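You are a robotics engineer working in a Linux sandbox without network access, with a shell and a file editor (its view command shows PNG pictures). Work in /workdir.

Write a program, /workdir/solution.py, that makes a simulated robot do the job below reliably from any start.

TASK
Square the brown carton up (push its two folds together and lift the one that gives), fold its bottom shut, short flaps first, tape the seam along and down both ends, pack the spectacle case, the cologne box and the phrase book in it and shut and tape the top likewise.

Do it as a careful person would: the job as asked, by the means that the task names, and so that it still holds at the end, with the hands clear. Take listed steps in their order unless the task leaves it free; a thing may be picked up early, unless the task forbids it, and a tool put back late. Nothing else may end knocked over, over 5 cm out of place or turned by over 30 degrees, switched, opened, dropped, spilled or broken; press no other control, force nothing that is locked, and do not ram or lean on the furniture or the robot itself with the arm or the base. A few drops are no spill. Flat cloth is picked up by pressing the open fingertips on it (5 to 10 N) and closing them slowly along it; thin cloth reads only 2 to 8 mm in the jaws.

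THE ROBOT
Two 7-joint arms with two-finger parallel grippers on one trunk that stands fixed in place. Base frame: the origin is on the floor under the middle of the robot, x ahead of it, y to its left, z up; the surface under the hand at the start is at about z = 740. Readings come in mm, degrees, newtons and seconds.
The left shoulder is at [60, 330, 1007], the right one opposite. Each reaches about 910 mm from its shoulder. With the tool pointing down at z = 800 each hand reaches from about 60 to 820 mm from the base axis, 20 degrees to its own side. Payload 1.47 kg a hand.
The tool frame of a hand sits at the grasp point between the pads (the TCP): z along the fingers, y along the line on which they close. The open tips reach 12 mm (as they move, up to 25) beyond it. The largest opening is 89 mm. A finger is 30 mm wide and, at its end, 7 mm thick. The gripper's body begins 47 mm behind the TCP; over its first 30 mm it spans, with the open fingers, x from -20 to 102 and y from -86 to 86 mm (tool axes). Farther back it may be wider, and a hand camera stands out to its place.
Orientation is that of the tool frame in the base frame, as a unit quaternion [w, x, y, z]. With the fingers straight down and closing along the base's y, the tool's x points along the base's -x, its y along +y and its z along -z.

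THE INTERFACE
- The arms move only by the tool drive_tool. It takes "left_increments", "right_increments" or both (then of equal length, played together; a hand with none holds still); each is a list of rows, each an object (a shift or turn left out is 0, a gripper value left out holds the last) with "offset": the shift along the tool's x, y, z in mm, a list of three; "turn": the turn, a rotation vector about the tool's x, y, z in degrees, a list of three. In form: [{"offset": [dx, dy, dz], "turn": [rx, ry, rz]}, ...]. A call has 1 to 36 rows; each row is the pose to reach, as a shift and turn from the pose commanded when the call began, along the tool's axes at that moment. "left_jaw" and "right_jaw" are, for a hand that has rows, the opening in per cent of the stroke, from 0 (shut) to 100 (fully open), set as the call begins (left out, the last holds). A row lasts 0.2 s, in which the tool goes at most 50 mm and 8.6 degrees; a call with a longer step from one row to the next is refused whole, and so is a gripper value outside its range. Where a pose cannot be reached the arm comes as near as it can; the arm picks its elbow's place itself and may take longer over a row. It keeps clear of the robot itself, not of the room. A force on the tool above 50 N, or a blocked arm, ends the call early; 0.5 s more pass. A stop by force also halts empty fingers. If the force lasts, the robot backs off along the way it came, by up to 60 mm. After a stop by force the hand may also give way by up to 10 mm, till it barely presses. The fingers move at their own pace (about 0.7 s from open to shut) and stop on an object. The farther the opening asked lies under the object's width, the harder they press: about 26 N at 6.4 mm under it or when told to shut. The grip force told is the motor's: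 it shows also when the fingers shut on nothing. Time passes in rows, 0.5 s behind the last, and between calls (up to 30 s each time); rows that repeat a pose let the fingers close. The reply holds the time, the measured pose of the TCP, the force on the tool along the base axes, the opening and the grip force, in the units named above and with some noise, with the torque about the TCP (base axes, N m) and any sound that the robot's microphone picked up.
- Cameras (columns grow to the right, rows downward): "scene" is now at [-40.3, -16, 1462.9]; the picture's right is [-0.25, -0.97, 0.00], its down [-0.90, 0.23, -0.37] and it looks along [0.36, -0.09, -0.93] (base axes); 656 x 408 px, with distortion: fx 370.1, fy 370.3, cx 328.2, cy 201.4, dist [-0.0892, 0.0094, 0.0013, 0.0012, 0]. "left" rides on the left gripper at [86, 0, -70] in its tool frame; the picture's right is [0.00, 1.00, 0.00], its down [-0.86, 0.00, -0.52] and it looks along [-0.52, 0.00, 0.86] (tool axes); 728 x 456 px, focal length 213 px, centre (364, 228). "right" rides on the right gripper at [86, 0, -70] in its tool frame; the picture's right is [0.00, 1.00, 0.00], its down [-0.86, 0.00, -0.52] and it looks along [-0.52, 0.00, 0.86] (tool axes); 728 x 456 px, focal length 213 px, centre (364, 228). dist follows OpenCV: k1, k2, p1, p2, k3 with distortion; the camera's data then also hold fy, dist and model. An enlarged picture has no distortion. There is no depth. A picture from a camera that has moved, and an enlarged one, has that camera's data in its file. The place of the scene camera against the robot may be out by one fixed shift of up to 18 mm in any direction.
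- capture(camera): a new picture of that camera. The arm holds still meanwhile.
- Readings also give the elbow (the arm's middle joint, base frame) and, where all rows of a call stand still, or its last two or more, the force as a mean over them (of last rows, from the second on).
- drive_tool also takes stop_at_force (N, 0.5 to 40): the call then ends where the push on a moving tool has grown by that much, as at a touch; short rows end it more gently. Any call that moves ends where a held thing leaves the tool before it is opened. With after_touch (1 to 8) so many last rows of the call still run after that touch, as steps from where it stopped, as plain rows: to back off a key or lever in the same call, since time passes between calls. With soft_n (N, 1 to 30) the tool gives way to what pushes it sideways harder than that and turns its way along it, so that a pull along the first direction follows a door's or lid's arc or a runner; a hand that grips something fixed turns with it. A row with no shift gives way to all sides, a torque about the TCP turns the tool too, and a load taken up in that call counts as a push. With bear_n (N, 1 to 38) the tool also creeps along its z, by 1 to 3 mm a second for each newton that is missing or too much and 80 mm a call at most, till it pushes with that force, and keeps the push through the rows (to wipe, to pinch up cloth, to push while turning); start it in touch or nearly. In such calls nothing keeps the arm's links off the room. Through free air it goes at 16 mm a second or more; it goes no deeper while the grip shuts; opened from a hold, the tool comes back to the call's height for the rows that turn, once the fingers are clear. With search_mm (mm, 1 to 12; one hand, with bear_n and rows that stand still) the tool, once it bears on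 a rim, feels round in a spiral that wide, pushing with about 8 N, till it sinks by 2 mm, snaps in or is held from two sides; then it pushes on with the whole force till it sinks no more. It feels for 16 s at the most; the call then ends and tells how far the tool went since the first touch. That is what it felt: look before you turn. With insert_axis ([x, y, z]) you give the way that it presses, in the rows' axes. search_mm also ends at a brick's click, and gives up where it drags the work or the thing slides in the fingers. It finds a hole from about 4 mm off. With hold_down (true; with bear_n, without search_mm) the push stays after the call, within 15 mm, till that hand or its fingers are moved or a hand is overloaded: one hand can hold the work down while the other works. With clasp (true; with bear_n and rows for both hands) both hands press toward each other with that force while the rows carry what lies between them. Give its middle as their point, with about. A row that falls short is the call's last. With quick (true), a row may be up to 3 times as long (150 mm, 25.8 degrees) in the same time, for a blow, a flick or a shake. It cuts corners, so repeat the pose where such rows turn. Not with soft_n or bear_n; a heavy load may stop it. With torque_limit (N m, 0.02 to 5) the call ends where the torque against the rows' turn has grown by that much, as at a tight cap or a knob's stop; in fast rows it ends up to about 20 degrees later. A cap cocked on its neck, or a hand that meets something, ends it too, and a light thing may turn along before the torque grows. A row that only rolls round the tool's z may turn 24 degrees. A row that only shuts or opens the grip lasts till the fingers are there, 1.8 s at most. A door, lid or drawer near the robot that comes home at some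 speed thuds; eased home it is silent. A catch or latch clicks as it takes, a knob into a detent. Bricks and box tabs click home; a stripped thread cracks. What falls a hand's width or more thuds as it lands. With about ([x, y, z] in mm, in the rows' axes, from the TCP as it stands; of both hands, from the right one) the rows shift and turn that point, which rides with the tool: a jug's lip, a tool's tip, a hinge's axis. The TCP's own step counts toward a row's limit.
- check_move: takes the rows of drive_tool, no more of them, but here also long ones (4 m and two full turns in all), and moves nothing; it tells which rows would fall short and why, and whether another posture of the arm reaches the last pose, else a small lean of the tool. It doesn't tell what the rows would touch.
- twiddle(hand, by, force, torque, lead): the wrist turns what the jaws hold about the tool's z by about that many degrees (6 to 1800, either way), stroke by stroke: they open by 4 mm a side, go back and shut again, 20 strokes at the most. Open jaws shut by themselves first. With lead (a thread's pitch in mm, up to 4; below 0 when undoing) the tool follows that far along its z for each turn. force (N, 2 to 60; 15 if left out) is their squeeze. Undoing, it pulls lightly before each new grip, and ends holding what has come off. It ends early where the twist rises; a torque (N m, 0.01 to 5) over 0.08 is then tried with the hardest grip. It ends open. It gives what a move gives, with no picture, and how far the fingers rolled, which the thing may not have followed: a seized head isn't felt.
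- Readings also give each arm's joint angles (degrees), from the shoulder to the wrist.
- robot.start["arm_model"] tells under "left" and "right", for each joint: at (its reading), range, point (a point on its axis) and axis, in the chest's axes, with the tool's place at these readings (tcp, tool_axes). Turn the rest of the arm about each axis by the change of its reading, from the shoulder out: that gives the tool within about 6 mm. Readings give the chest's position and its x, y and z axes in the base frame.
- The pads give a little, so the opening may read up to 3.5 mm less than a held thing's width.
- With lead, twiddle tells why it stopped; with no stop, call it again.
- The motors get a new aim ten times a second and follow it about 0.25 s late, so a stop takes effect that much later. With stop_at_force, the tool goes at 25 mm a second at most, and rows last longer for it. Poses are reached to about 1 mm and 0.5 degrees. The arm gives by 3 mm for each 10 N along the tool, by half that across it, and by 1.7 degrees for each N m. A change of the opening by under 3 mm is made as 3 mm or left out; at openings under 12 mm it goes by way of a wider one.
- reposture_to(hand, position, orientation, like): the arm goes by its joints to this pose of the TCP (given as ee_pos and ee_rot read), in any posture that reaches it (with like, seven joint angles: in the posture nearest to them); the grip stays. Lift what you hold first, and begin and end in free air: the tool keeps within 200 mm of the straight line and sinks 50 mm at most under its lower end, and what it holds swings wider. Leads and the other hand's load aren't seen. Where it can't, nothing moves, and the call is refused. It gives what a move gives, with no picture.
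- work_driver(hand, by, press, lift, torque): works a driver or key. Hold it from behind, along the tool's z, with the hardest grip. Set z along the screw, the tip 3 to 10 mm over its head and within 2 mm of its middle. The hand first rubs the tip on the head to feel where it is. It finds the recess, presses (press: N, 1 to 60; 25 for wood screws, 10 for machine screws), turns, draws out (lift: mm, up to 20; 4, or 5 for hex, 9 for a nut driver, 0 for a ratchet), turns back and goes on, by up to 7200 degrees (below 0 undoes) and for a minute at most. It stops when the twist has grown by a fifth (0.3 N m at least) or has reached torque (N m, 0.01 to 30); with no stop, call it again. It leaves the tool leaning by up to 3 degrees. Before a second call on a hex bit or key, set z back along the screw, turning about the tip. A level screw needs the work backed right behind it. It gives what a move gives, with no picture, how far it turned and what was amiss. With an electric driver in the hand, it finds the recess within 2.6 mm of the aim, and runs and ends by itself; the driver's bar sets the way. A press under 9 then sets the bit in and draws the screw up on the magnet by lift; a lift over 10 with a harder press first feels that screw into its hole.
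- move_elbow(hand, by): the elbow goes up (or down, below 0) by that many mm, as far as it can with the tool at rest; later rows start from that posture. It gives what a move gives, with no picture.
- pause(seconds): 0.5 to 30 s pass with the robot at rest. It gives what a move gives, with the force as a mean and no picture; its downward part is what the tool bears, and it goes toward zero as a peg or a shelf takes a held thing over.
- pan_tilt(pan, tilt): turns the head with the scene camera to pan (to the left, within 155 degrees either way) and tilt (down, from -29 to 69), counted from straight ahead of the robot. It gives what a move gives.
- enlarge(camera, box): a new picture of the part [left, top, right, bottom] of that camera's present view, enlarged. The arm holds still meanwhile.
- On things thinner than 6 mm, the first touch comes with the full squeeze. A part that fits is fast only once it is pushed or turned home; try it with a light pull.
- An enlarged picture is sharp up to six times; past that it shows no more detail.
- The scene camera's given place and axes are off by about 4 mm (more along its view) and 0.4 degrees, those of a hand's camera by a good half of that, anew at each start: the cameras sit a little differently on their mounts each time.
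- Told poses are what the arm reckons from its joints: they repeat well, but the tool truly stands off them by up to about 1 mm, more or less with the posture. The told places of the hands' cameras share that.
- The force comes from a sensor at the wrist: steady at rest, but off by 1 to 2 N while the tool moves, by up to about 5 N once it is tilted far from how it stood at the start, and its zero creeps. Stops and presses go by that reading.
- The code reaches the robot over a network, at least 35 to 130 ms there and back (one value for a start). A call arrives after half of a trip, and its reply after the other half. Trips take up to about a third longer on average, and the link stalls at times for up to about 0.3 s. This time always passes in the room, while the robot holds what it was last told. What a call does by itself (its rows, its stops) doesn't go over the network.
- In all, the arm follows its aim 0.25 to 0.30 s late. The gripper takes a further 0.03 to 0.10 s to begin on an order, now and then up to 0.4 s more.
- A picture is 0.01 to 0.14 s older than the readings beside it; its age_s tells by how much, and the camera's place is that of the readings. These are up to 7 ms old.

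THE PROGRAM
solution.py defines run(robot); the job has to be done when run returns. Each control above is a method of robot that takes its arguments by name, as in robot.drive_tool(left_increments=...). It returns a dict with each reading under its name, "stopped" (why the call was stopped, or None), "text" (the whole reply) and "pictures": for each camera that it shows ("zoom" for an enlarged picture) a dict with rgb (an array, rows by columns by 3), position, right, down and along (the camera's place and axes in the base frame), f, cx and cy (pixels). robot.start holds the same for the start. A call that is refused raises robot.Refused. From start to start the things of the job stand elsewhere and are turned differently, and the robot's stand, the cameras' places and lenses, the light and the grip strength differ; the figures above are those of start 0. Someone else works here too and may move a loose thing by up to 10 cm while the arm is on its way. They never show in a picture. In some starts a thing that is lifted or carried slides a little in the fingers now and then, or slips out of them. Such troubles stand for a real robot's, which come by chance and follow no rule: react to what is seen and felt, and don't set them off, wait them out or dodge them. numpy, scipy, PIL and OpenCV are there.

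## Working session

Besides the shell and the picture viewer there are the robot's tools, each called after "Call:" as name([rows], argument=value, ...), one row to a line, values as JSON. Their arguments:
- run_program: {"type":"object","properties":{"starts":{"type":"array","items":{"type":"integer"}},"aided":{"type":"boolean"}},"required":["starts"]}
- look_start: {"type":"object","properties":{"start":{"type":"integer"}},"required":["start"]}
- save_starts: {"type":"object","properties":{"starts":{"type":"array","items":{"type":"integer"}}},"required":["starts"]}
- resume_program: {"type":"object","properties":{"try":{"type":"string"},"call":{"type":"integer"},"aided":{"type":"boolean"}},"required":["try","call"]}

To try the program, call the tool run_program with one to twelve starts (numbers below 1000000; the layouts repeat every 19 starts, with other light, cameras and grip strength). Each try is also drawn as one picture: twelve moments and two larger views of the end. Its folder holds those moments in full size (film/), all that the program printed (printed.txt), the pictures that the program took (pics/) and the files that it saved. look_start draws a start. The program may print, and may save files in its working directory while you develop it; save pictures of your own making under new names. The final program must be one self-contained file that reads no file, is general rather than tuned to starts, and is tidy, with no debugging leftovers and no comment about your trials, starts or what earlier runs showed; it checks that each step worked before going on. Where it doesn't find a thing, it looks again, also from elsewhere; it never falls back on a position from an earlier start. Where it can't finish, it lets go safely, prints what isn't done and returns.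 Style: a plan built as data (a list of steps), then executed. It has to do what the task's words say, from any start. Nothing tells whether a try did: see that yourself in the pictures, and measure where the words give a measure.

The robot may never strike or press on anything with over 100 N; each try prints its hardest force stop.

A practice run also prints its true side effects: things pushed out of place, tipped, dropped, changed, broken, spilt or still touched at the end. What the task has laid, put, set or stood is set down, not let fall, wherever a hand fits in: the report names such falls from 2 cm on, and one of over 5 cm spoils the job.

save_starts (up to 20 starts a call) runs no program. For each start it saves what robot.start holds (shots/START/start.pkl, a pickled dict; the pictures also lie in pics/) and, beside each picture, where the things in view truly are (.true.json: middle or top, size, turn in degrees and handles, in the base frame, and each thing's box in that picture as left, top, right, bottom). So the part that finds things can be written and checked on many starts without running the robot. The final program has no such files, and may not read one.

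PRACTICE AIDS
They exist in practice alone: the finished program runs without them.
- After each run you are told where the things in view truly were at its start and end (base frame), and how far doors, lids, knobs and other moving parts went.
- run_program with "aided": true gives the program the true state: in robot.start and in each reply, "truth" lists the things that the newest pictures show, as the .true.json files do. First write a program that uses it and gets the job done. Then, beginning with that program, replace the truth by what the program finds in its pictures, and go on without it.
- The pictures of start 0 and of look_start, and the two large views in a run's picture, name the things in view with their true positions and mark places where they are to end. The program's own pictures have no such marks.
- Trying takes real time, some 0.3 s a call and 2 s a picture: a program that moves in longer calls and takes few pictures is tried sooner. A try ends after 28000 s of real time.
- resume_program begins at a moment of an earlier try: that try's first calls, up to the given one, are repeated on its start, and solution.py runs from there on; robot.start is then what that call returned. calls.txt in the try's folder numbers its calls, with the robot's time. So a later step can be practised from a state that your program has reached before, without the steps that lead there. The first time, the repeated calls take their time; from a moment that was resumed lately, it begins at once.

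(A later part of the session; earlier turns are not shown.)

Call:
run_program(starts=[0], aided=true)

```text
start 0: the program ran to its end; ended at 133 s after 75 calls; force stops 0; side effects: none; picture: runs/029_start0/film.png
truly, at the start (base frame, mm): brown carton middle [457.0, -149.0, 742.0], turned -78.0 degrees; spectacle case middle [381.0, 153.0, 757.0], turned 11.0 degrees; brown carton inside top [416.0, -158.0, 813.0], turned -78.0 degrees; cologne box middle [289.0, 31.0, 758.0], turned 62.0 degrees; phrase book middle [539.0, 101.0, 753.0], turned 25.0 degrees; brown carton back bottom flap middle [403.0, -303.0, 751.0], turned to 0.0 degrees (shut 90.0, open 0.0); brown carton back wall middle [485.0, -286.0, 751.0], turned to 178.0 degrees (shut 90.0, open 0.0); brown carton back top flap middle [568.0, -269.0, 751.0], turned to 0.0 degrees (shut 90.0, open 0.0); brown carton front bottom flap middle [375.0, -166.0, 742.0], turned to 0.0 degrees (shut 90.0, open 0.0); brown carton left bottom flap middle [372.0, -131.0, 748.0], turned to 0.0 degrees (shut 90.0, open 0.0); brown carton left wall middle [450.0, -115.0, 748.0], turned to 2.0 degrees (shut 90.0, open 0.0); brown carton front top flap middle [539.0, -132.0, 742.0], turned to 0.0 degrees (shut 90.0, open 0.0); red tape gun middle [462.0, -555.0, 769.0], turned -14.0 degrees; brown carton left top flap middle [528.0, -99.0, 748.0], turned to 0.0 degrees (shut 90.0, open 0.0); carton leaflet middle [762.0, -163.0, 873.0], turned -89.0 degrees
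truly, at the end (base frame, mm): brown carton middle [334.0, -259.0, 859.0], turned -90.0 degrees; spectacle case middle [381.0, 153.0, 757.0], turned 11.0 degrees; brown carton inside top [406.0, -260.0, 901.0], turned -90.0 degrees; cologne box middle [289.0, 31.0, 758.0], turned 62.0 degrees; phrase book middle [539.0, 101.0, 753.0], turned 25.0 degrees; brown carton right bottom flap middle [405.0, -367.0, 939.0], turned to 0.0 degrees (shut 90.0, open 0.0); brown carton left bottom flap middle [407.0, -153.0, 939.0], turned to 0.0 degrees (shut 90.0, open 0.0); brown carton back bottom flap middle [478.0, -262.0, 943.0], turned to 0.1 degrees (shut 90.0, open 0.0); brown carton front bottom flap middle [334.0, -259.0, 943.0], turned to 0.0 degrees (shut 90.0, open 0.0); brown carton right wall middle [406.0, -367.0, 859.0], turned to 89.3 degrees (shut 90.0, open 0.0); brown carton left wall middle [407.0, -153.0, 859.0], turned to 89.3 degrees (shut 90.0, open 0.0); brown carton back wall middle [478.0, -262.0, 859.0], turned to 90.7 degrees (shut 90.0, open 0.0); brown carton right top flap middle [405.0, -367.0, 779.0], turned to 0.0 degrees (shut 90.0, open 0.0); brown carton left top flap middle [407.0, -153.0, 779.0], turned to 0.0 degrees (shut 90.0, open 0.0); brown carton back top flap middle [478.0, -262.0, 775.0], turned to 0.2 degrees (shut 90.0, open 0.0); red tape gun middle [462.0, -555.0, 769.0], turned -14.0 degrees
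truly, parts that move: brown carton back bottom flap turns from 90 (shut) to 0 (open) degrees: 0 at the start, 0 to 0.1 on the way, 0.1 at the end; brown carton back wall turns from 90 (shut) to 0 (open) degrees: 178 at the start, 53.2 to 178 on the way, 90.7 at the end; brown carton back top flap turns from 90 (shut) to 0 (open) degrees: 0 at the start, 0 to 0.2 on the way, 0.2 at the end; brown carton front bottom flap turns from 90 (shut) to 0 (open) degrees: 0 at the start, 0 to 0 on the way, 0 at the end; brown carton left bottom flap turns from 90 (shut) to 0 (open) degrees: 0 at the start, 0 to 0 on the way, 0 at the end; brown carton left wall turns from 90 (shut) to 0 (open) degrees: 2 at the start, 2 to 126.8 on the way, 89.3 at the end; brown carton front top flap turns from 90 (shut) to 0 (open) degrees: 0 at the start, 0 to 0 on the way, 0 at the end; brown carton left top flap turns from 90 (shut) to 0 (open) degrees: 0 at the start, 0 to 0 on the way, 0 at the end
```

```bash
cd /workdir && dev/r 4 450 scene
```

```text
22:30:46
runs/029_start0
== 0 find the things call 0 t 0
   1 l [ 384.3   75.7 1129.4] F [ 0.1  0.1 -0.3] w 88.9
   1 r [ 442.2 -311.1 1130.7] F [ 0.4  0.3 -0.4] w 88.9
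   2 l q [-42 -38  -5 123  -3  94 -46] merit 25
   3 l [ 230.   539.9 1129.7] F [-0.2  0.1  0. ] w 88.9
   4 r q [  6 -50 -30 121 -23 103 -19] merit 25
   5 r [ 230.3 -539.6 1130. ] F [0. 0. 0.] w 88.9
   peek  wall ? ? B ? ? ? ? T ? ? ? ? [457, -149, 742] -78 0
== 1 slide the flat carton clear call 8 t 10
   9 l q [ 58  23 -16  59   6  97 146] merit 21
   10 r q [ 87 -29 -66  95 -26  95  98] merit 24
   11 l [443.7 -90.3 906.9] F [ 0.1  0.1 -0.1] w 44.5
   11 r [ 498.7 -344.9  907.4] F [0.1 0.  0. ] w 44.5
   15 l [443.9 -90.5 907.5] F [ 0.1  0.1 -0.2] w 44.5
   15 r [ 498.7 -344.7  907.4] F [ 0.2 -0.1 -0.2] w 44.5
   17 l [444.9 -90.2 777.8] F [-0.1  0.1 -0.1] w 44.5
   17 r [ 498.7 -344.6  777.6] F [ 0.   0.  -0.1] w 44.5
   18 l [445.  -90.3 775.4] F [-0.2  0.   0.3] w 44.5
   18 r [ 498.5 -344.8  775.5] F [0.1 0.2 0.7] w 44.5
   19 l [444.9 -90.4 774.2] F [-0.3  0.2  2.7] w 44.5
   19 r [ 498.7 -344.7  774.9] F [-1.1 -0.4  5.1] w 44.9
   20 l [445.  -90.6 773.8] F [-0.8  0.7  4.3] w 44.5
   20 r [ 499.  -344.6  775.1] F [-1.9 -1.   7.7] w 45.2
   21 l [445.  -90.3 773.1] F [-1.1  1.1  5. ] w 44.5
   21 r [ 499.2 -344.5  775.4] F [-1.8 -1.   8.4] w 45.2
   22 l [445.2 -90.3 772.9] F [-1.3  1.6  5.9] w 44.5
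   22 r [ 499.2 -344.3  775.7] F [-1.7 -0.9  8.3] w 45.2
   23 l [445.1 -90.2 772.9] F [-0.6  1.2  7. ] w 44.5
   23 r [ 499.3 -344.3  775.7] F [-1.5 -1.   8.3] w 45.2
   24 l [ 407.8 -129.7  772.8] F [2.  0.9 5. ] w 44.9
   24 r [ 407.2 -389.9  775.6] F [1.5 1.8 7.3] w 45.2
   25 l [ 405.1 -129.9  828.8] F [-0.2  0.1  0.2] w 44.5
   25 r [ 404.6 -389.8  832.9] F [ 0.2  0.  -0.4] w 44.5
   peek  wall 2 2 B 0 0 0 0 T 0 0 0 0 [416, -188, 742] -88 0
== 2 square the carton up call 26 t 36
   27 l [ 404.6 -130.1 1129.1] F [-0.1  0.  -0.5] w 44.5
   27 r [ 405.1 -390.1 1130.5] F [ 0.4 -0.2  0. ] w 44.5
   28 l q [ 61  11 -15  76   3  92 136] merit 29
   29 r q [ 52 -37 -47 108 -27  98  97] merit 29
   30 l [404.7 -60.8 876.1] F [-0.3 -0.3  0.7] w 44.5
   30 r [ 404.8 -458.6  875.7] F [-0.1  0.3  0.1] w 44.5
   34 l [411.4 -59.  875.9] F [-0.1 -0.1  0. ] w 44.5
   34 r [ 425.4 -457.6  875.8] F [ 0.2  0.1 -0.3] w 44.5
   38 l [411.5 -58.6 875.8] F [-0.1  0.1  0.2] w 44.5
   38 r [ 425.2 -457.2  875.8] F [ 0.1  0.1 -0.2] w 44.5
   40 l [411.5 -59.8 773.8] F [ 0.1 -0.3 -0.1] w 44.5
   40 r [ 425.7 -457.1  773.4] F [ 0.  -0.2  0.2] w 44.5
   41 l [411.2 -59.2 766.1] F [-0.4 -0.2  0. ] w 44.5
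   41 r [ 425.4 -457.1  765.7] F [ 0.1 -0.3  0.5] w 44.5
   42 l [412.  -65.1 765.9] F [-0.1  0.1  0.2] w 44.5
   42 r [ 425.3 -451.6  765.7] F [ 0.2 -0.2 -0.1] w 44.5
   43 l [412.4 -68.4 765.9] F [-0.8  4.1  1.8] w 44.5
   43 r [ 424.7 -447.7  765.9] F [ 0.3 -4.5 -0.3] w 44.5
   44 l [412.8 -68.6 765.9] F [-2.3 13.2  6.1] w 44.5
   44 r [ 425.2 -447.   766.6] F [  0.5 -13.3  -0.4] w 44.5
   45 l [413.4 -68.9 765.8] F [-3.3 17.2  7.8] w 44.9
   45 r [ 425.5 -446.9  766.2] F [  0.4 -17.    0.1] w 44.5
   46 l [413.7 -68.9 765.8] F [-3.5 19.   8.6] w 44.9
   46 r [ 425.7 -446.8  767.1] F [  0.5 -20.3  -0.1] w 44.5
   47 l [414.1 -70.3 797.8] F [-0.7 17.5  1.4] w 44.5
   48 l [413.7 -80.1 843.5] F [-0.4 10.7  1.4] w 44.5
   48 r [ 425.3 -453.2  775.8] F [  0.7 -10.8  -2.1] w 44.5
span 379.369819569243
   49 l [ 417.  -178.7  948.2] F [-1.2  5.1  7.5] w 44.9
   49 r [ 422.6 -374.   881.6] F [ 0.4 -2.7  1.7] w 44.9
   51 l [412.3 -66.  781.8] F [-0.1  0.1  0.5] w 44.5
   51 r [ 421.6 -352.7  889.3] F [ 0.3 -0.1  0. ] w 44.5
   52 l [410.5 -40.8 782.5] F [-0.2  0.5  0.2] w 44.5
   52 r [ 422.8 -378.4  890.2] F [ 0.1 -0.4  0. ] w 44.5
   peek  wall 75 75 B 0 0 0 0 T 0 0 0 0 [416, -190, 742] -88 0
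== 3 stand it bottom up call 53 t 92
   54 l [ 410.7  -40.5 1131.1] F [0.3 0.6 0.4] w 44.5
   54 r [ 422.6 -377.6 1130.3] F [ 0.2 -0.1  0.3] w 44.5
   55 l q [ 68 -29 -22 143 -40   9 -26] merit 15
   56 r q [  32  -66  -47  143    4   55 -116] like [ 52 -88 -51 141 -28  61 -89] merit 14
   57 l [390.2 -40.2 962.9] F [-0.6  0.9  1. ] w 44.5
   57 r [ 402.1 -374.3  963. ] F [ 0.7 -0.3  1.5] w 44.5
   61 l [391.  -41.1 963.2] F [-0.7  0.8  1. ] w 44.5
   61 r [ 402.4 -375.6  963.4] F [ 0.5 -0.2  1.2] w 44.5
   63 l [390.2 -40.6 832.5] F [0.  0.1 0. ] w 44.5
   63 r [ 402.2 -375.6  832.9] F [ 0.   0.1 -0.1] w 44.5
   64 l [391.3 -72.1 832.2] F [-1.1  5.   0.4] w 44.9
   64 r [ 402.2 -344.3  833.6] F [ 0.8 -3.9  0.9] w 45.2
   65 l [391.7 -73.5 832.5] F [-1.4  7.   1.1] w 44.9
   65 r [ 402.5 -342.8  833.6] F [ 0.6 -6.   2.5] w 45.2
   66 l [392.4 -73.8 832.3] F [-2.1  9.9  2. ] w 44.9
   66 r [ 402.7 -342.9  833.7] F [ 1.2 -9.1  2.1] w 45.2
   67 l [392.7 -74.  832.2] F [-2.1 11.2  2.3] w 45.2
   67 r [ 403.  -342.9  833.7] F [  0.3 -10.7   2.2] w 45.2
   68 l [ 387.2 -125.5  917.4] F [-0.1 11.8 -1.1] w 44.9
   68 r [ 386.3 -394.4  922.1] F [  0.3 -11.9  -0.3] w 45.2
   69 l [ 428.6 -124.6  917.8] F [ 0.  14.8 -0.9] w 45.2
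   69 r [ 426.  -393.5  919.5] F [  0.2 -12.8  -1.2] w 45.2
   70 l [ 429.  -125.2  886.1] F [ 0.  14.7 -0.6] w 45.2
   70 r [ 426.5 -393.9  887.8] F [  0.3 -12.9  -1.3] w 45.2
   71 l [ 429.1 -125.   881. ] F [-0.4  2.7 -0.8] w 44.5
   71 r [ 425.3 -394.9  882.1] F [ 0.5 -0.9 -1.5] w 44.9
   72 l [ 429.  -105.4  881.6] F [-0.3  0.3 -0.4] w 44.5
   72 r [ 425.4 -414.6  882.2] F [ 0.2  1.5 -0.8] w 44.5
   peek  wall 89 89 B 0 0 0 0 T 0 0 ? 0 [334, -259, 859] -90 90
== 4 fold the bottom shut call 73 t 131
   74 l [ 429.1 -105.2 1130.4] F [-0.1  0.4 -0.9] w 44.5
   74 r [ 425.  -414.5 1129.7] F [ 0.3  1.6 -1. ] w 44.5
   at ['shut_flaps:568', 'approach_carton:467', 'enter:444', 'begin:298', 'require:25']
   peek  wall 89 89 B 0 0 0 0 T 0 0 ? 0 [334, -259, 859] -90 90
Could not fold the bottom shut: the left hand cannot get there.
Not done: fold the bottom shut; tape the bottom.
```

```bash
cd /workdir && ls && wc -l src/*.py dev/*.py
```

```text
dev
pics
runs
shots
solution.py
src
start0
  107 src/1_geom.py
  197 src/2_arms.py
   36 src/3_shapes.py
   85 src/5_poses.py
  327 src/6_job.py
   44 dev/aik.py
   49 dev/base.py
  136 dev/devbase.py
   32 dev/e1.py
   15 dev/e10.py
   18 dev/e11.py
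   10 dev/e12.py
   32 dev/e13.py
   26 dev/e14.py
   19 dev/e15.py
   18 dev/e16.py
    9 dev/e2.py
   24 dev/e3.py
   25 dev/e4.py
   23 dev/e5.py
   28 dev/e6.py
   19 dev/e7.py
   15 dev/e8.py
   22 dev/e9.py
   11 dev/gunlib.py
   50 dev/hooks.py
   46 dev/kin.py
   47 dev/pic.py
   24 dev/sq_exp.py
   27 dev/topview.py
   47 dev/truth_eyes.py
 1568 total
```

```bash
cd /workdir && cat src/1_geom.py src/2_arms.py
```

```text
"""Squares up a flat carton, shuts and tapes its bottom, packs it, shuts and tapes its top.

Lengths are in mm, angles in degrees, forces in N. A thing's frame has its origin on the
table and z up; the carton's y runs along its seam to the robot's left.
"""
import math
import re
from typing import NamedTuple

import cv2
import numpy as np
from scipy.spatial.transform import Rotation

X, Y, Z = np.eye(3)
SIDE = {'left': 1, 'right': -1}
TABLE = 740.0


class Trouble(Exception):
    """A step did not work out."""


def require(condition, complaint):
    if not condition:
        raise Trouble(complaint)


# ------------------------------------------------------------------ geometry

def vec(*values):
    return np.array(values, float)


def unit(v):
    return v / np.linalg.norm(v)


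def cos_sin(angle):
    return math.cos(math.radians(angle)), math.sin(math.radians(angle))


def turn(axis, angle):
    return Rotation.from_rotvec(axis * angle, degrees=True).as_matrix()


def turn_between(a, b):
    """Rotation vector from orientation a to b, in a's axes."""
    return Rotation.from_matrix(a.T @ b).as_rotvec(degrees=True)


def axes(z, x):
    """Orientation with this z axis and its x axis as near to x as it can be."""
    z = unit(z)
    x = unit(x - z * (x @ z))
    return np.column_stack([x, np.cross(z, x), z])


def sweep(first, last, step):
    return np.linspace(first, last, max(2, math.ceil(abs(last - first) / step) + 1))


class Pose(NamedTuple):
    p: np.ndarray
    R: np.ndarray

    def __matmul__(self, other):
        return Pose(self.p + self.R @ other.p, self.R @ other.R)

    def inverse(self):
        return Pose(-self.R.T @ self.p, self.R.T)

    def place(self, points):
        return self.p + points @ self.R.T

    def moved(self, offset):
        return Pose(self.p + offset, self.R)

    def at_height(self, z):
        return Pose(vec(self.p[0], self.p[1], z), self.R)

    def toward(self, other, part):
        rotation = Rotation.from_rotvec(part * turn_between(self.R, other.R), degrees=True)
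        return Pose(self.p + part * (other.p - self.p), self.R @ rotation.as_matrix())

    def gap(self, other):
        """Distance and angle to another pose."""
        return np.linalg.norm(other.p - self.p), np.linalg.norm(turn_between(self.R, other.R))

    @property
    def yaw(self):
        return math.degrees(math.atan2(self.R[1, 0], self.R[0, 0]))


def on_table(x, y, yaw=0.0):
    return Pose(vec(x, y, TABLE), turn(Z, yaw))


def fill_in(ways, step, twist):
    """Splits the legs of equally long lists of poses into rows that are played together."""
    rows = [[] for _ in ways]
    for i in range(1, len(ways[0])):
        gaps = [way[i - 1].gap(way[i]) for way in ways]
        count = max(1, math.ceil(max(max(d / step, a / twist) for d, a in gaps) - 1e-6))
        for row, way in zip(rows, ways):
            row += [way[i - 1].toward(way[i], (k + 1) / count) for k in range(count)]
    return rows


# ------------------------------------------------------------------ the arms

STROKE = 88.7
FINGER_HALF_WIDTH, FINGER_THICKNESS = 15.0, 7.0
TRAVEL_HEIGHT = TABLE + 390


def tip_reach(opening):
    """How far the fingertips stand out beyond the TCP."""
    return float(np.interp(opening, [0, 20, 44.5, 55, 64, STROKE], [24.5, 25.2, 23.7, 22.3, 20.6, 12.3]))


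def fingertips(point, R, opening, x=0.0, y=0.0):
    """Tool pose that has the spot (x, y) of the fingertips' plane at a point."""
    return Pose(point - R @ vec(x, y, tip_reach(opening)), R)


class Arm:
    """Kinematics of one arm, to choose a posture that lasts through a whole way."""

    def __init__(self, start, hand):
        model, chest = start['arm_model'][hand], np.array(start['chest axes'])
        self.side = SIDE[hand]
        self.at, self.limits = np.array(model['at']), np.array(model['range'])
        self.points = start['chest position'] + np.array(model['point']) @ chest
        self.axes = np.array([unit(a) for a in np.array(model['axis']) @ chest])
        self.tool = Pose(start['chest position'] + np.array(model['tcp']) @ chest,
                         (np.array(model['tool_axes']) @ chest).T)
        self.seeds = np.random.default_rng(0).uniform(
            [-120, -50, -120, 70, -90, -20, -160], [120, 50, 120, 160, 90, 110, 160], (120, 7))

    def forward(self, joints):
        """TCP, tool axes, joint points and joint axes for rows of joint angles."""
        R, t = np.tile(np.eye(3), (len(joints), 1, 1)), np.zeros((len(joints), 3))
        points, directions = [], []
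        for point, axis, angle in zip(self.points, self.axes, np.radians(joints - self.at).T):
            points.append(R @ point + t)
            directions.append(R @ axis)
            R = R @ Rotation.from_rotvec(angle[:, None] * axis).as_matrix()
            t = points[-1] - R @ point
        return R @ self.tool.p + t, R @ self.tool.R, np.stack(points, 1), np.stack(directions, 1)

    def solve(self, joints, pose, rounds):
        """Least joint motion toward a pose; also gives what is still missing."""
        for _ in range(rounds):
            p, R, points, directions = self.forward(joints)
            error = np.hstack([pose.p - p, 300 * Rotation.from_matrix(pose.R @ R.swapaxes(1, 2)).as_rotvec()])
            jacobian = np.concatenate([np.cross(directions, p[:, None] - points), 300 * directions], 2)
            gram = jacobian.swapaxes(1, 2) @ jacobian + 100 * np.eye(6)
            change = np.degrees(jacobian @ np.linalg.solve(gram, error[..., None]))[..., 0]
            change *= np.minimum(1, 20 / (np.abs(change).max(1, keepdims=True) + 1e-9))
            joints = np.clip(joints + change, *self.limits.T)
        return joints, np.linalg.norm(error, axis=1)

    def clearance(self, joints, room):
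        """Least room between the links and the furniture or the robot itself."""
        p, R, points, _ = self.forward(joints)
        shoulder, elbow, wrist, flange = points[:, 1], points[:, 3], points[:, 5], p - 170 * R[:, :, 2]
        links = np.stack([elbow, (elbow + wrist) / 2, wrist, flange], 1)
        beside_column = wrist - shoulder
        beside_column[:, 2] = np.maximum(beside_column[:, 2], 0)
        return np.min([(links[..., 2] - 55 - room.height(links)).min(1),
                       np.linalg.norm(beside_column, axis=1) - 160,
                       np.linalg.norm(elbow[:, :2], axis=1) - 150], 0)

    def posture_for(self, way, present, room):
        """Merit and joint angles of the best posture in which to begin a way."""
        first, missing = self.solve(np.vstack([present, self.seeds]), way[0], 40)
        first = first[missing < 2]
        if not len(first):
            return -math.inf, None
        merit, joints = np.full(len(first), 30.0), first
        for pose in [way[0]] + fill_in([way], 45, 12)[0]:
            joints, missing = self.solve(joints, pose, 4)
            to_limit = np.minimum(joints - self.limits[:, 0], self.limits[:, 1] - joints).min(1)
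            merit = np.min([merit, to_limit, self.clearance(joints, room) / 2, 30 - 10 * missing], 0)
        for part in np.linspace(0.1, 0.9, 9):
            swung = present + part * (first - present)
            tcp, _, points, _ = self.forward(swung)
            lowest = np.minimum(tcp[:, 2] - np.maximum(room.height(tcp), TABLE + 240), points[:, 5, 2] - TABLE - 280)
            merit = np.min([merit, lowest - 40, self.clearance(swung, room) + 20], 0)
        merit -= 0.02 * np.abs(first - present).sum(1)
        return merit.max(), first[merit.argmax()]


class Hands:
    """Moves both hands through poses given in the base frame."""

    def __init__(self, robot):
        self.robot, self.reply = robot, robot.start
        self.arms = {hand: Arm(robot.start, hand) for hand in SIDE}
        self.aim = {hand: self.pose(hand) for hand in SIDE}
        self.zero = {hand: np.zeros(3) for hand in SIDE}
        self.holding, self.heard = set(), []

    def call(self, name, **arguments):
        try:
            reply = getattr(self.robot, name)(**arguments)
        except self.robot.Refused as refusal:
            raise Trouble(f'{name} was refused: {refusal}') from refusal
        if 'left_ee_pos' in reply:
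            self.reply = reply
        for sounds in re.findall(r'heard:(.*)', reply['text']):
            self.heard += re.findall(r'[a-z]+', sounds)
        return reply

    def pose(self, hand):
        w, x, y, z = self.reply[hand + '_ee_rot']
        return Pose(np.array(self.reply[hand + '_ee_pos']), Rotation.from_quat([x, y, z, w]).as_matrix())

    def joints(self, hand):
        return np.array(self.reply[hand + '_joint angles'])

    def opening(self, hand):
        return self.reply[hand + '_width']

    def force(self, hand):
        return np.array(self.reply[hand + '_contact_force']) - self.zero[hand]

    def wait(self, seconds):
        self.call('pause', seconds=seconds)

    def tare(self, *hands):
        self.wait(0.5)
        for hand in hands:
            self.zero[hand] = self.zero[hand] + self.force(hand)

    def play(self, rows, openings=None, **options):
        """Plays equally long lists of poses; tells whether a touch ended them."""
        count = len(next(iter(rows.values())))
        jaws = {hand + '_jaw': min(100.0, 100 * width / STROKE) for hand, width in (openings or {}).items()}
        for first in range(0, count, 36):
            increments = {hand + '_increments': [{'offset': (self.aim[hand].inverse() @ pose).p.tolist(),
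                                                  'turn': turn_between(self.aim[hand].R, pose.R).tolist()}
                                                 for pose in poses[first:first + 36]]
                          for hand, poses in rows.items()}
            reply = self.call('drive_tool', **increments, **(jaws if first == 0 else {}), **options)
            stop = reply['stopped']
            if not stop and 'out of reach' not in reply['text']:
                self.aim.update({hand: poses[:first + 36][-1] for hand, poses in rows.items()})
                continue
            wanted = {hand: rows.get(hand, [self.aim[hand]] * count) for hand in SIDE}
            self.aim = {hand: self.pose(hand) for hand in SIDE}
            if stop and 'changed' in stop:
                return True
            # Open fingers that come off the flaps are reported like a lost load.
            where = re.search(r'stopped in row (\d+) \((\w+) hand\): the held thing left', reply['text'])
            require(where and where[2] not in self.holding, stop or 'a pose is out of reach')
            row = min(first + int(where[1]), count) - 1
            return self.move({hand: poses[row:] for hand, poses in wanted.items()}, 45, 8, **options)
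        return False

    def move(self, ways, step=35, twist=7, openings=None, **options):
        """Takes each hand through its pose or list of poses."""
        ways = {hand: [self.aim[hand]] + ([way] if isinstance(way, Pose) else list(way))
                for hand, way in ways.items()}
        return self.play(dict(zip(ways, fill_in(list(ways.values()), step, twist))), openings, **options)

    def shift(self, offsets, step=35, **options):
        return self.move({hand: self.aim[hand].moved(offset) for hand, offset in offsets.items()}, step, **options)

    def set_jaws(self, openings):
        self.play({hand: [self.aim[hand]] for hand in openings}, openings)

    def press(self, directions, newtons, stiffness, reach=25):
        """Feeds each hand along its direction till it pushes with that force."""
        fed = dict.fromkeys(directions, 0.0)
        for _ in range(14):
            lack = {hand: newtons + self.force(hand) @ way for hand, way in directions.items()}
            if max(map(abs, lack.values())) < 0.7 + 0.1 * newtons:
                return
            feed = {hand: float(np.clip(lack[hand] / stiffness, -6, 6)) for hand in directions}
            fed = {hand: fed[hand] + feed[hand] for hand in directions}
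            require(max(fed.values()) < reach, 'nothing pushes back where the carton should be')
            self.play({hand: [self.aim[hand].moved(feed[hand] * way * part) for part in (0.5, 1, 1, 1)]
                       for hand, way in directions.items()})
        raise Trouble('the push does not settle')

    def rise(self, *hands):
        low = [hand for hand in hands if self.aim[hand].p[2] < TRAVEL_HEIGHT - 1]
        if low:
            self.move({hand: self.aim[hand].at_height(TRAVEL_HEIGHT) for hand in low}, 45)

    def merit(self, hand, way, room):
        return self.arms[hand].posture_for(way, self.joints(hand), room)[0]

    def begin(self, hand, way, room):
        """Brings a hand to the first pose of a way, in a posture that suits all of it."""
        joints = self.arms[hand].posture_for(way, self.joints(hand), room)[1]
        require(joints is not None, f'the {hand} hand cannot get there')
        x, y, z, w = Rotation.from_matrix(way[0].R).as_quat().tolist()
        reply = self.call('reposture_to', hand=hand, position=way[0].p.tolist(), orientation=[w, x, y, z],
                          like=joints.tolist())
        self.aim[hand] = self.pose(hand) if reply['stopped'] else way[0]
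        require(not reply['stopped'], reply['stopped'])
```

```bash
cd /workdir && cat src/3_shapes.py src/5_poses.py
```

```text
# ------------------------------------------------------------------ the things

HALF_LENGTH, HALF_WIDTH, HALF_BOARD = 107.0, 72.0, 1.75
SHORT_HINGE, SHORT_FLAP, LONG_HINGE, LONG_FLAP = 44.0, 66.0, 48.0, 70.0
LONG_PANEL, SHORT_PANEL = 210.0, 140.0
# Height of the walls' middle in each attitude, and of the floor inside.
LYING, BOTTOM_UP, TOP_UP, FLOOR = 73.0, 119.0, 50.0, 8.0
ROLLER = 12.0


class Item(NamedTuple):
    size: tuple      # length, width, height
    depth: float     # how far the fingertips reach down its sides
    seat: tuple      # its place along the carton and its height there
    hand_at: float   # the hand's place along the carton, where its camera clears the flaps


ITEMS = {
    'spectacle case': Item((150, 54, 34), 13, (0, FLOOR), 22),
    'cologne box': Item((100, 56, 36), 24, (48, FLOOR + 34), 30),
    'phrase book': Item((84, 58, 26), 19, (-53, FLOOR + 34), -34),
}


class Room(NamedTuple):
    """The free part of the table; what stands beyond it is kept well clear of."""
    front: float
    back: float
    left: float

    def height(self, points):
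        x, y = points[..., 0], points[..., 1]
        behind = np.clip(1.7 * (x - self.back), 60, 275)
        return TABLE + np.where((x > self.front + 330) & (y > self.left - 35), 340, behind)


# ------------------------------------------------------------------ hand poses in the carton's frame

DOWN = axes(-Z, X)
FOLD_OPENING, CLASP_OPENING = 44.5, 44.5


def from_end(hand, elevation):
    """Pointing at the carton from the hand's own end, the camera on top."""
    c, s = cos_sin(elevation)
    return axes(-(c * SIDE[hand] * Y + s * Z), Z)


ASLANT = turn(Z, 45) @ from_end('left', 55)


def on_folds(hand, long_slope, short_slope, gap=0.0):
    """Fingers' edges on a fold of the flat carton, whose lower panels rise at these slopes."""
    side, panel, slope, other = ((1, LONG_PANEL, long_slope, short_slope) if hand == 'left' else
                                 (-1, SHORT_PANEL, short_slope, long_slope))
    c, s = cos_sin(slope)
    bulge = 2.4 * cos_sin((long_slope + short_slope) / 2)[1] + gap
    fold = vec(0, (SHORT_PANEL - LONG_PANEL) / 2 + side * (panel * c + bulge), 4 + panel * s)
    R = turn(X, -side * max(0, other - 60)) @ axes(-Z, side * Y)
    return fingertips(fold + min(11, fold[2] - 2) * R[:, 2], R, FOLD_OPENING, -FINGER_HALF_WIDTH)


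def on_end_wall(hand, height, roll, gap=0.0):
    """Fingertips on an end wall, rolled about the carton's long axis."""
    rolled = turn(Y, roll)
    point = height * Z + rolled @ vec(0, SIDE[hand] * (HALF_LENGTH + HALF_BOARD + gap), 20)
    return fingertips(point, rolled @ from_end(hand, 50), CLASP_OPENING, FINGER_HALF_WIDTH)


def on_flap(hinge, way, angle, radius, R, opening=0.0):
    """A fingertip behind a flap that is tilted by an angle toward a way."""
    c, s = cos_sin(angle)
    normal = s * Z - c * way
    thickness = FINGER_THICKNESS / 2 if opening else FINGER_THICKNESS
    stand_off = HALF_BOARD + FINGER_HALF_WIDTH * abs(normal @ R[:, 0]) + thickness * abs(normal @ R[:, 1])
    return fingertips(hinge + radius * (c * Z + s * way) + stand_off * normal, R, opening)


def on_short_flap(hand, middle, part):
    """The left hand is open, so that its second finger comes down on the right flap."""
    hinge = vec(0, SIDE[hand] * HALF_LENGTH, middle + SHORT_HINGE)
    if hand == 'right':
        return on_flap(hinge - 15 * X, Y, -22 + 122 * part, 42, from_end(hand, 35))
    spread = (STROKE + FINGER_THICKNESS) / 2
    radius = np.interp(part, [0.75, 0.95], [45, HALF_LENGTH - spread])
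    return on_flap(hinge + 22 * X, -Y, -22 + 116 * part, radius, DOWN, STROKE).moved(-spread * Y)


def on_long_flap(hand, middle, angle):
    """The right hand folds the near flap, the left the far one; a flared one goes by its edge."""
    R, along, radius = (ASLANT, 10, 55) if hand == 'left' else (from_end(hand, 35), -62, 57)
    way = -SIDE[hand] * X
    pose = on_flap(vec(0, along, middle + LONG_HINGE) - HALF_WIDTH * way, way, max(angle, 0), radius, R)
    c, s = cos_sin(min(angle, 0))
    return pose.moved(LONG_FLAP * (s * way + (c - 1) * Z))


def inside_long_flap(hand, angle):
    way = -SIDE[hand] * X
    return on_flap(vec(0, 12 * SIDE[hand], TOP_UP + LONG_HINGE) + HALF_WIDTH * way, way, angle, 55, from_end(hand, 55))


def astride_seam(top, along):
    return fingertips(vec(0, along, top), ASLANT, STROKE, -FINGER_HALF_WIDTH)


# The gun's frame lies under its roller, x pointing away from the handle.
ROLLER_IN_GUN = Pose(28.5 * Z, np.eye(3))
GRIP_IN_GUN = Pose(vec(-197, 33.8, 31.5), axes(X - Z, X + Z))
GRIP_AT_ROLLER = ROLLER_IN_GUN.inverse() @ GRIP_IN_GUN


def taping(along, height, lean, push=np.zeros(3)):
    """Tool pose that has the roller at a place over the seam, and bears on it with a push."""
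    c, s = cos_sin(lean)
    tool = Pose(vec(0, along, height), axes(X, s * Y - c * Z)) @ GRIP_AT_ROLLER
    lever = (vec(0, along, height) - tool.p) / 1000
    give = 0.2 * push + 1000 * np.cross(math.radians(1.7) * np.cross(lever, push), lever)
    return tool.moved(give)
```

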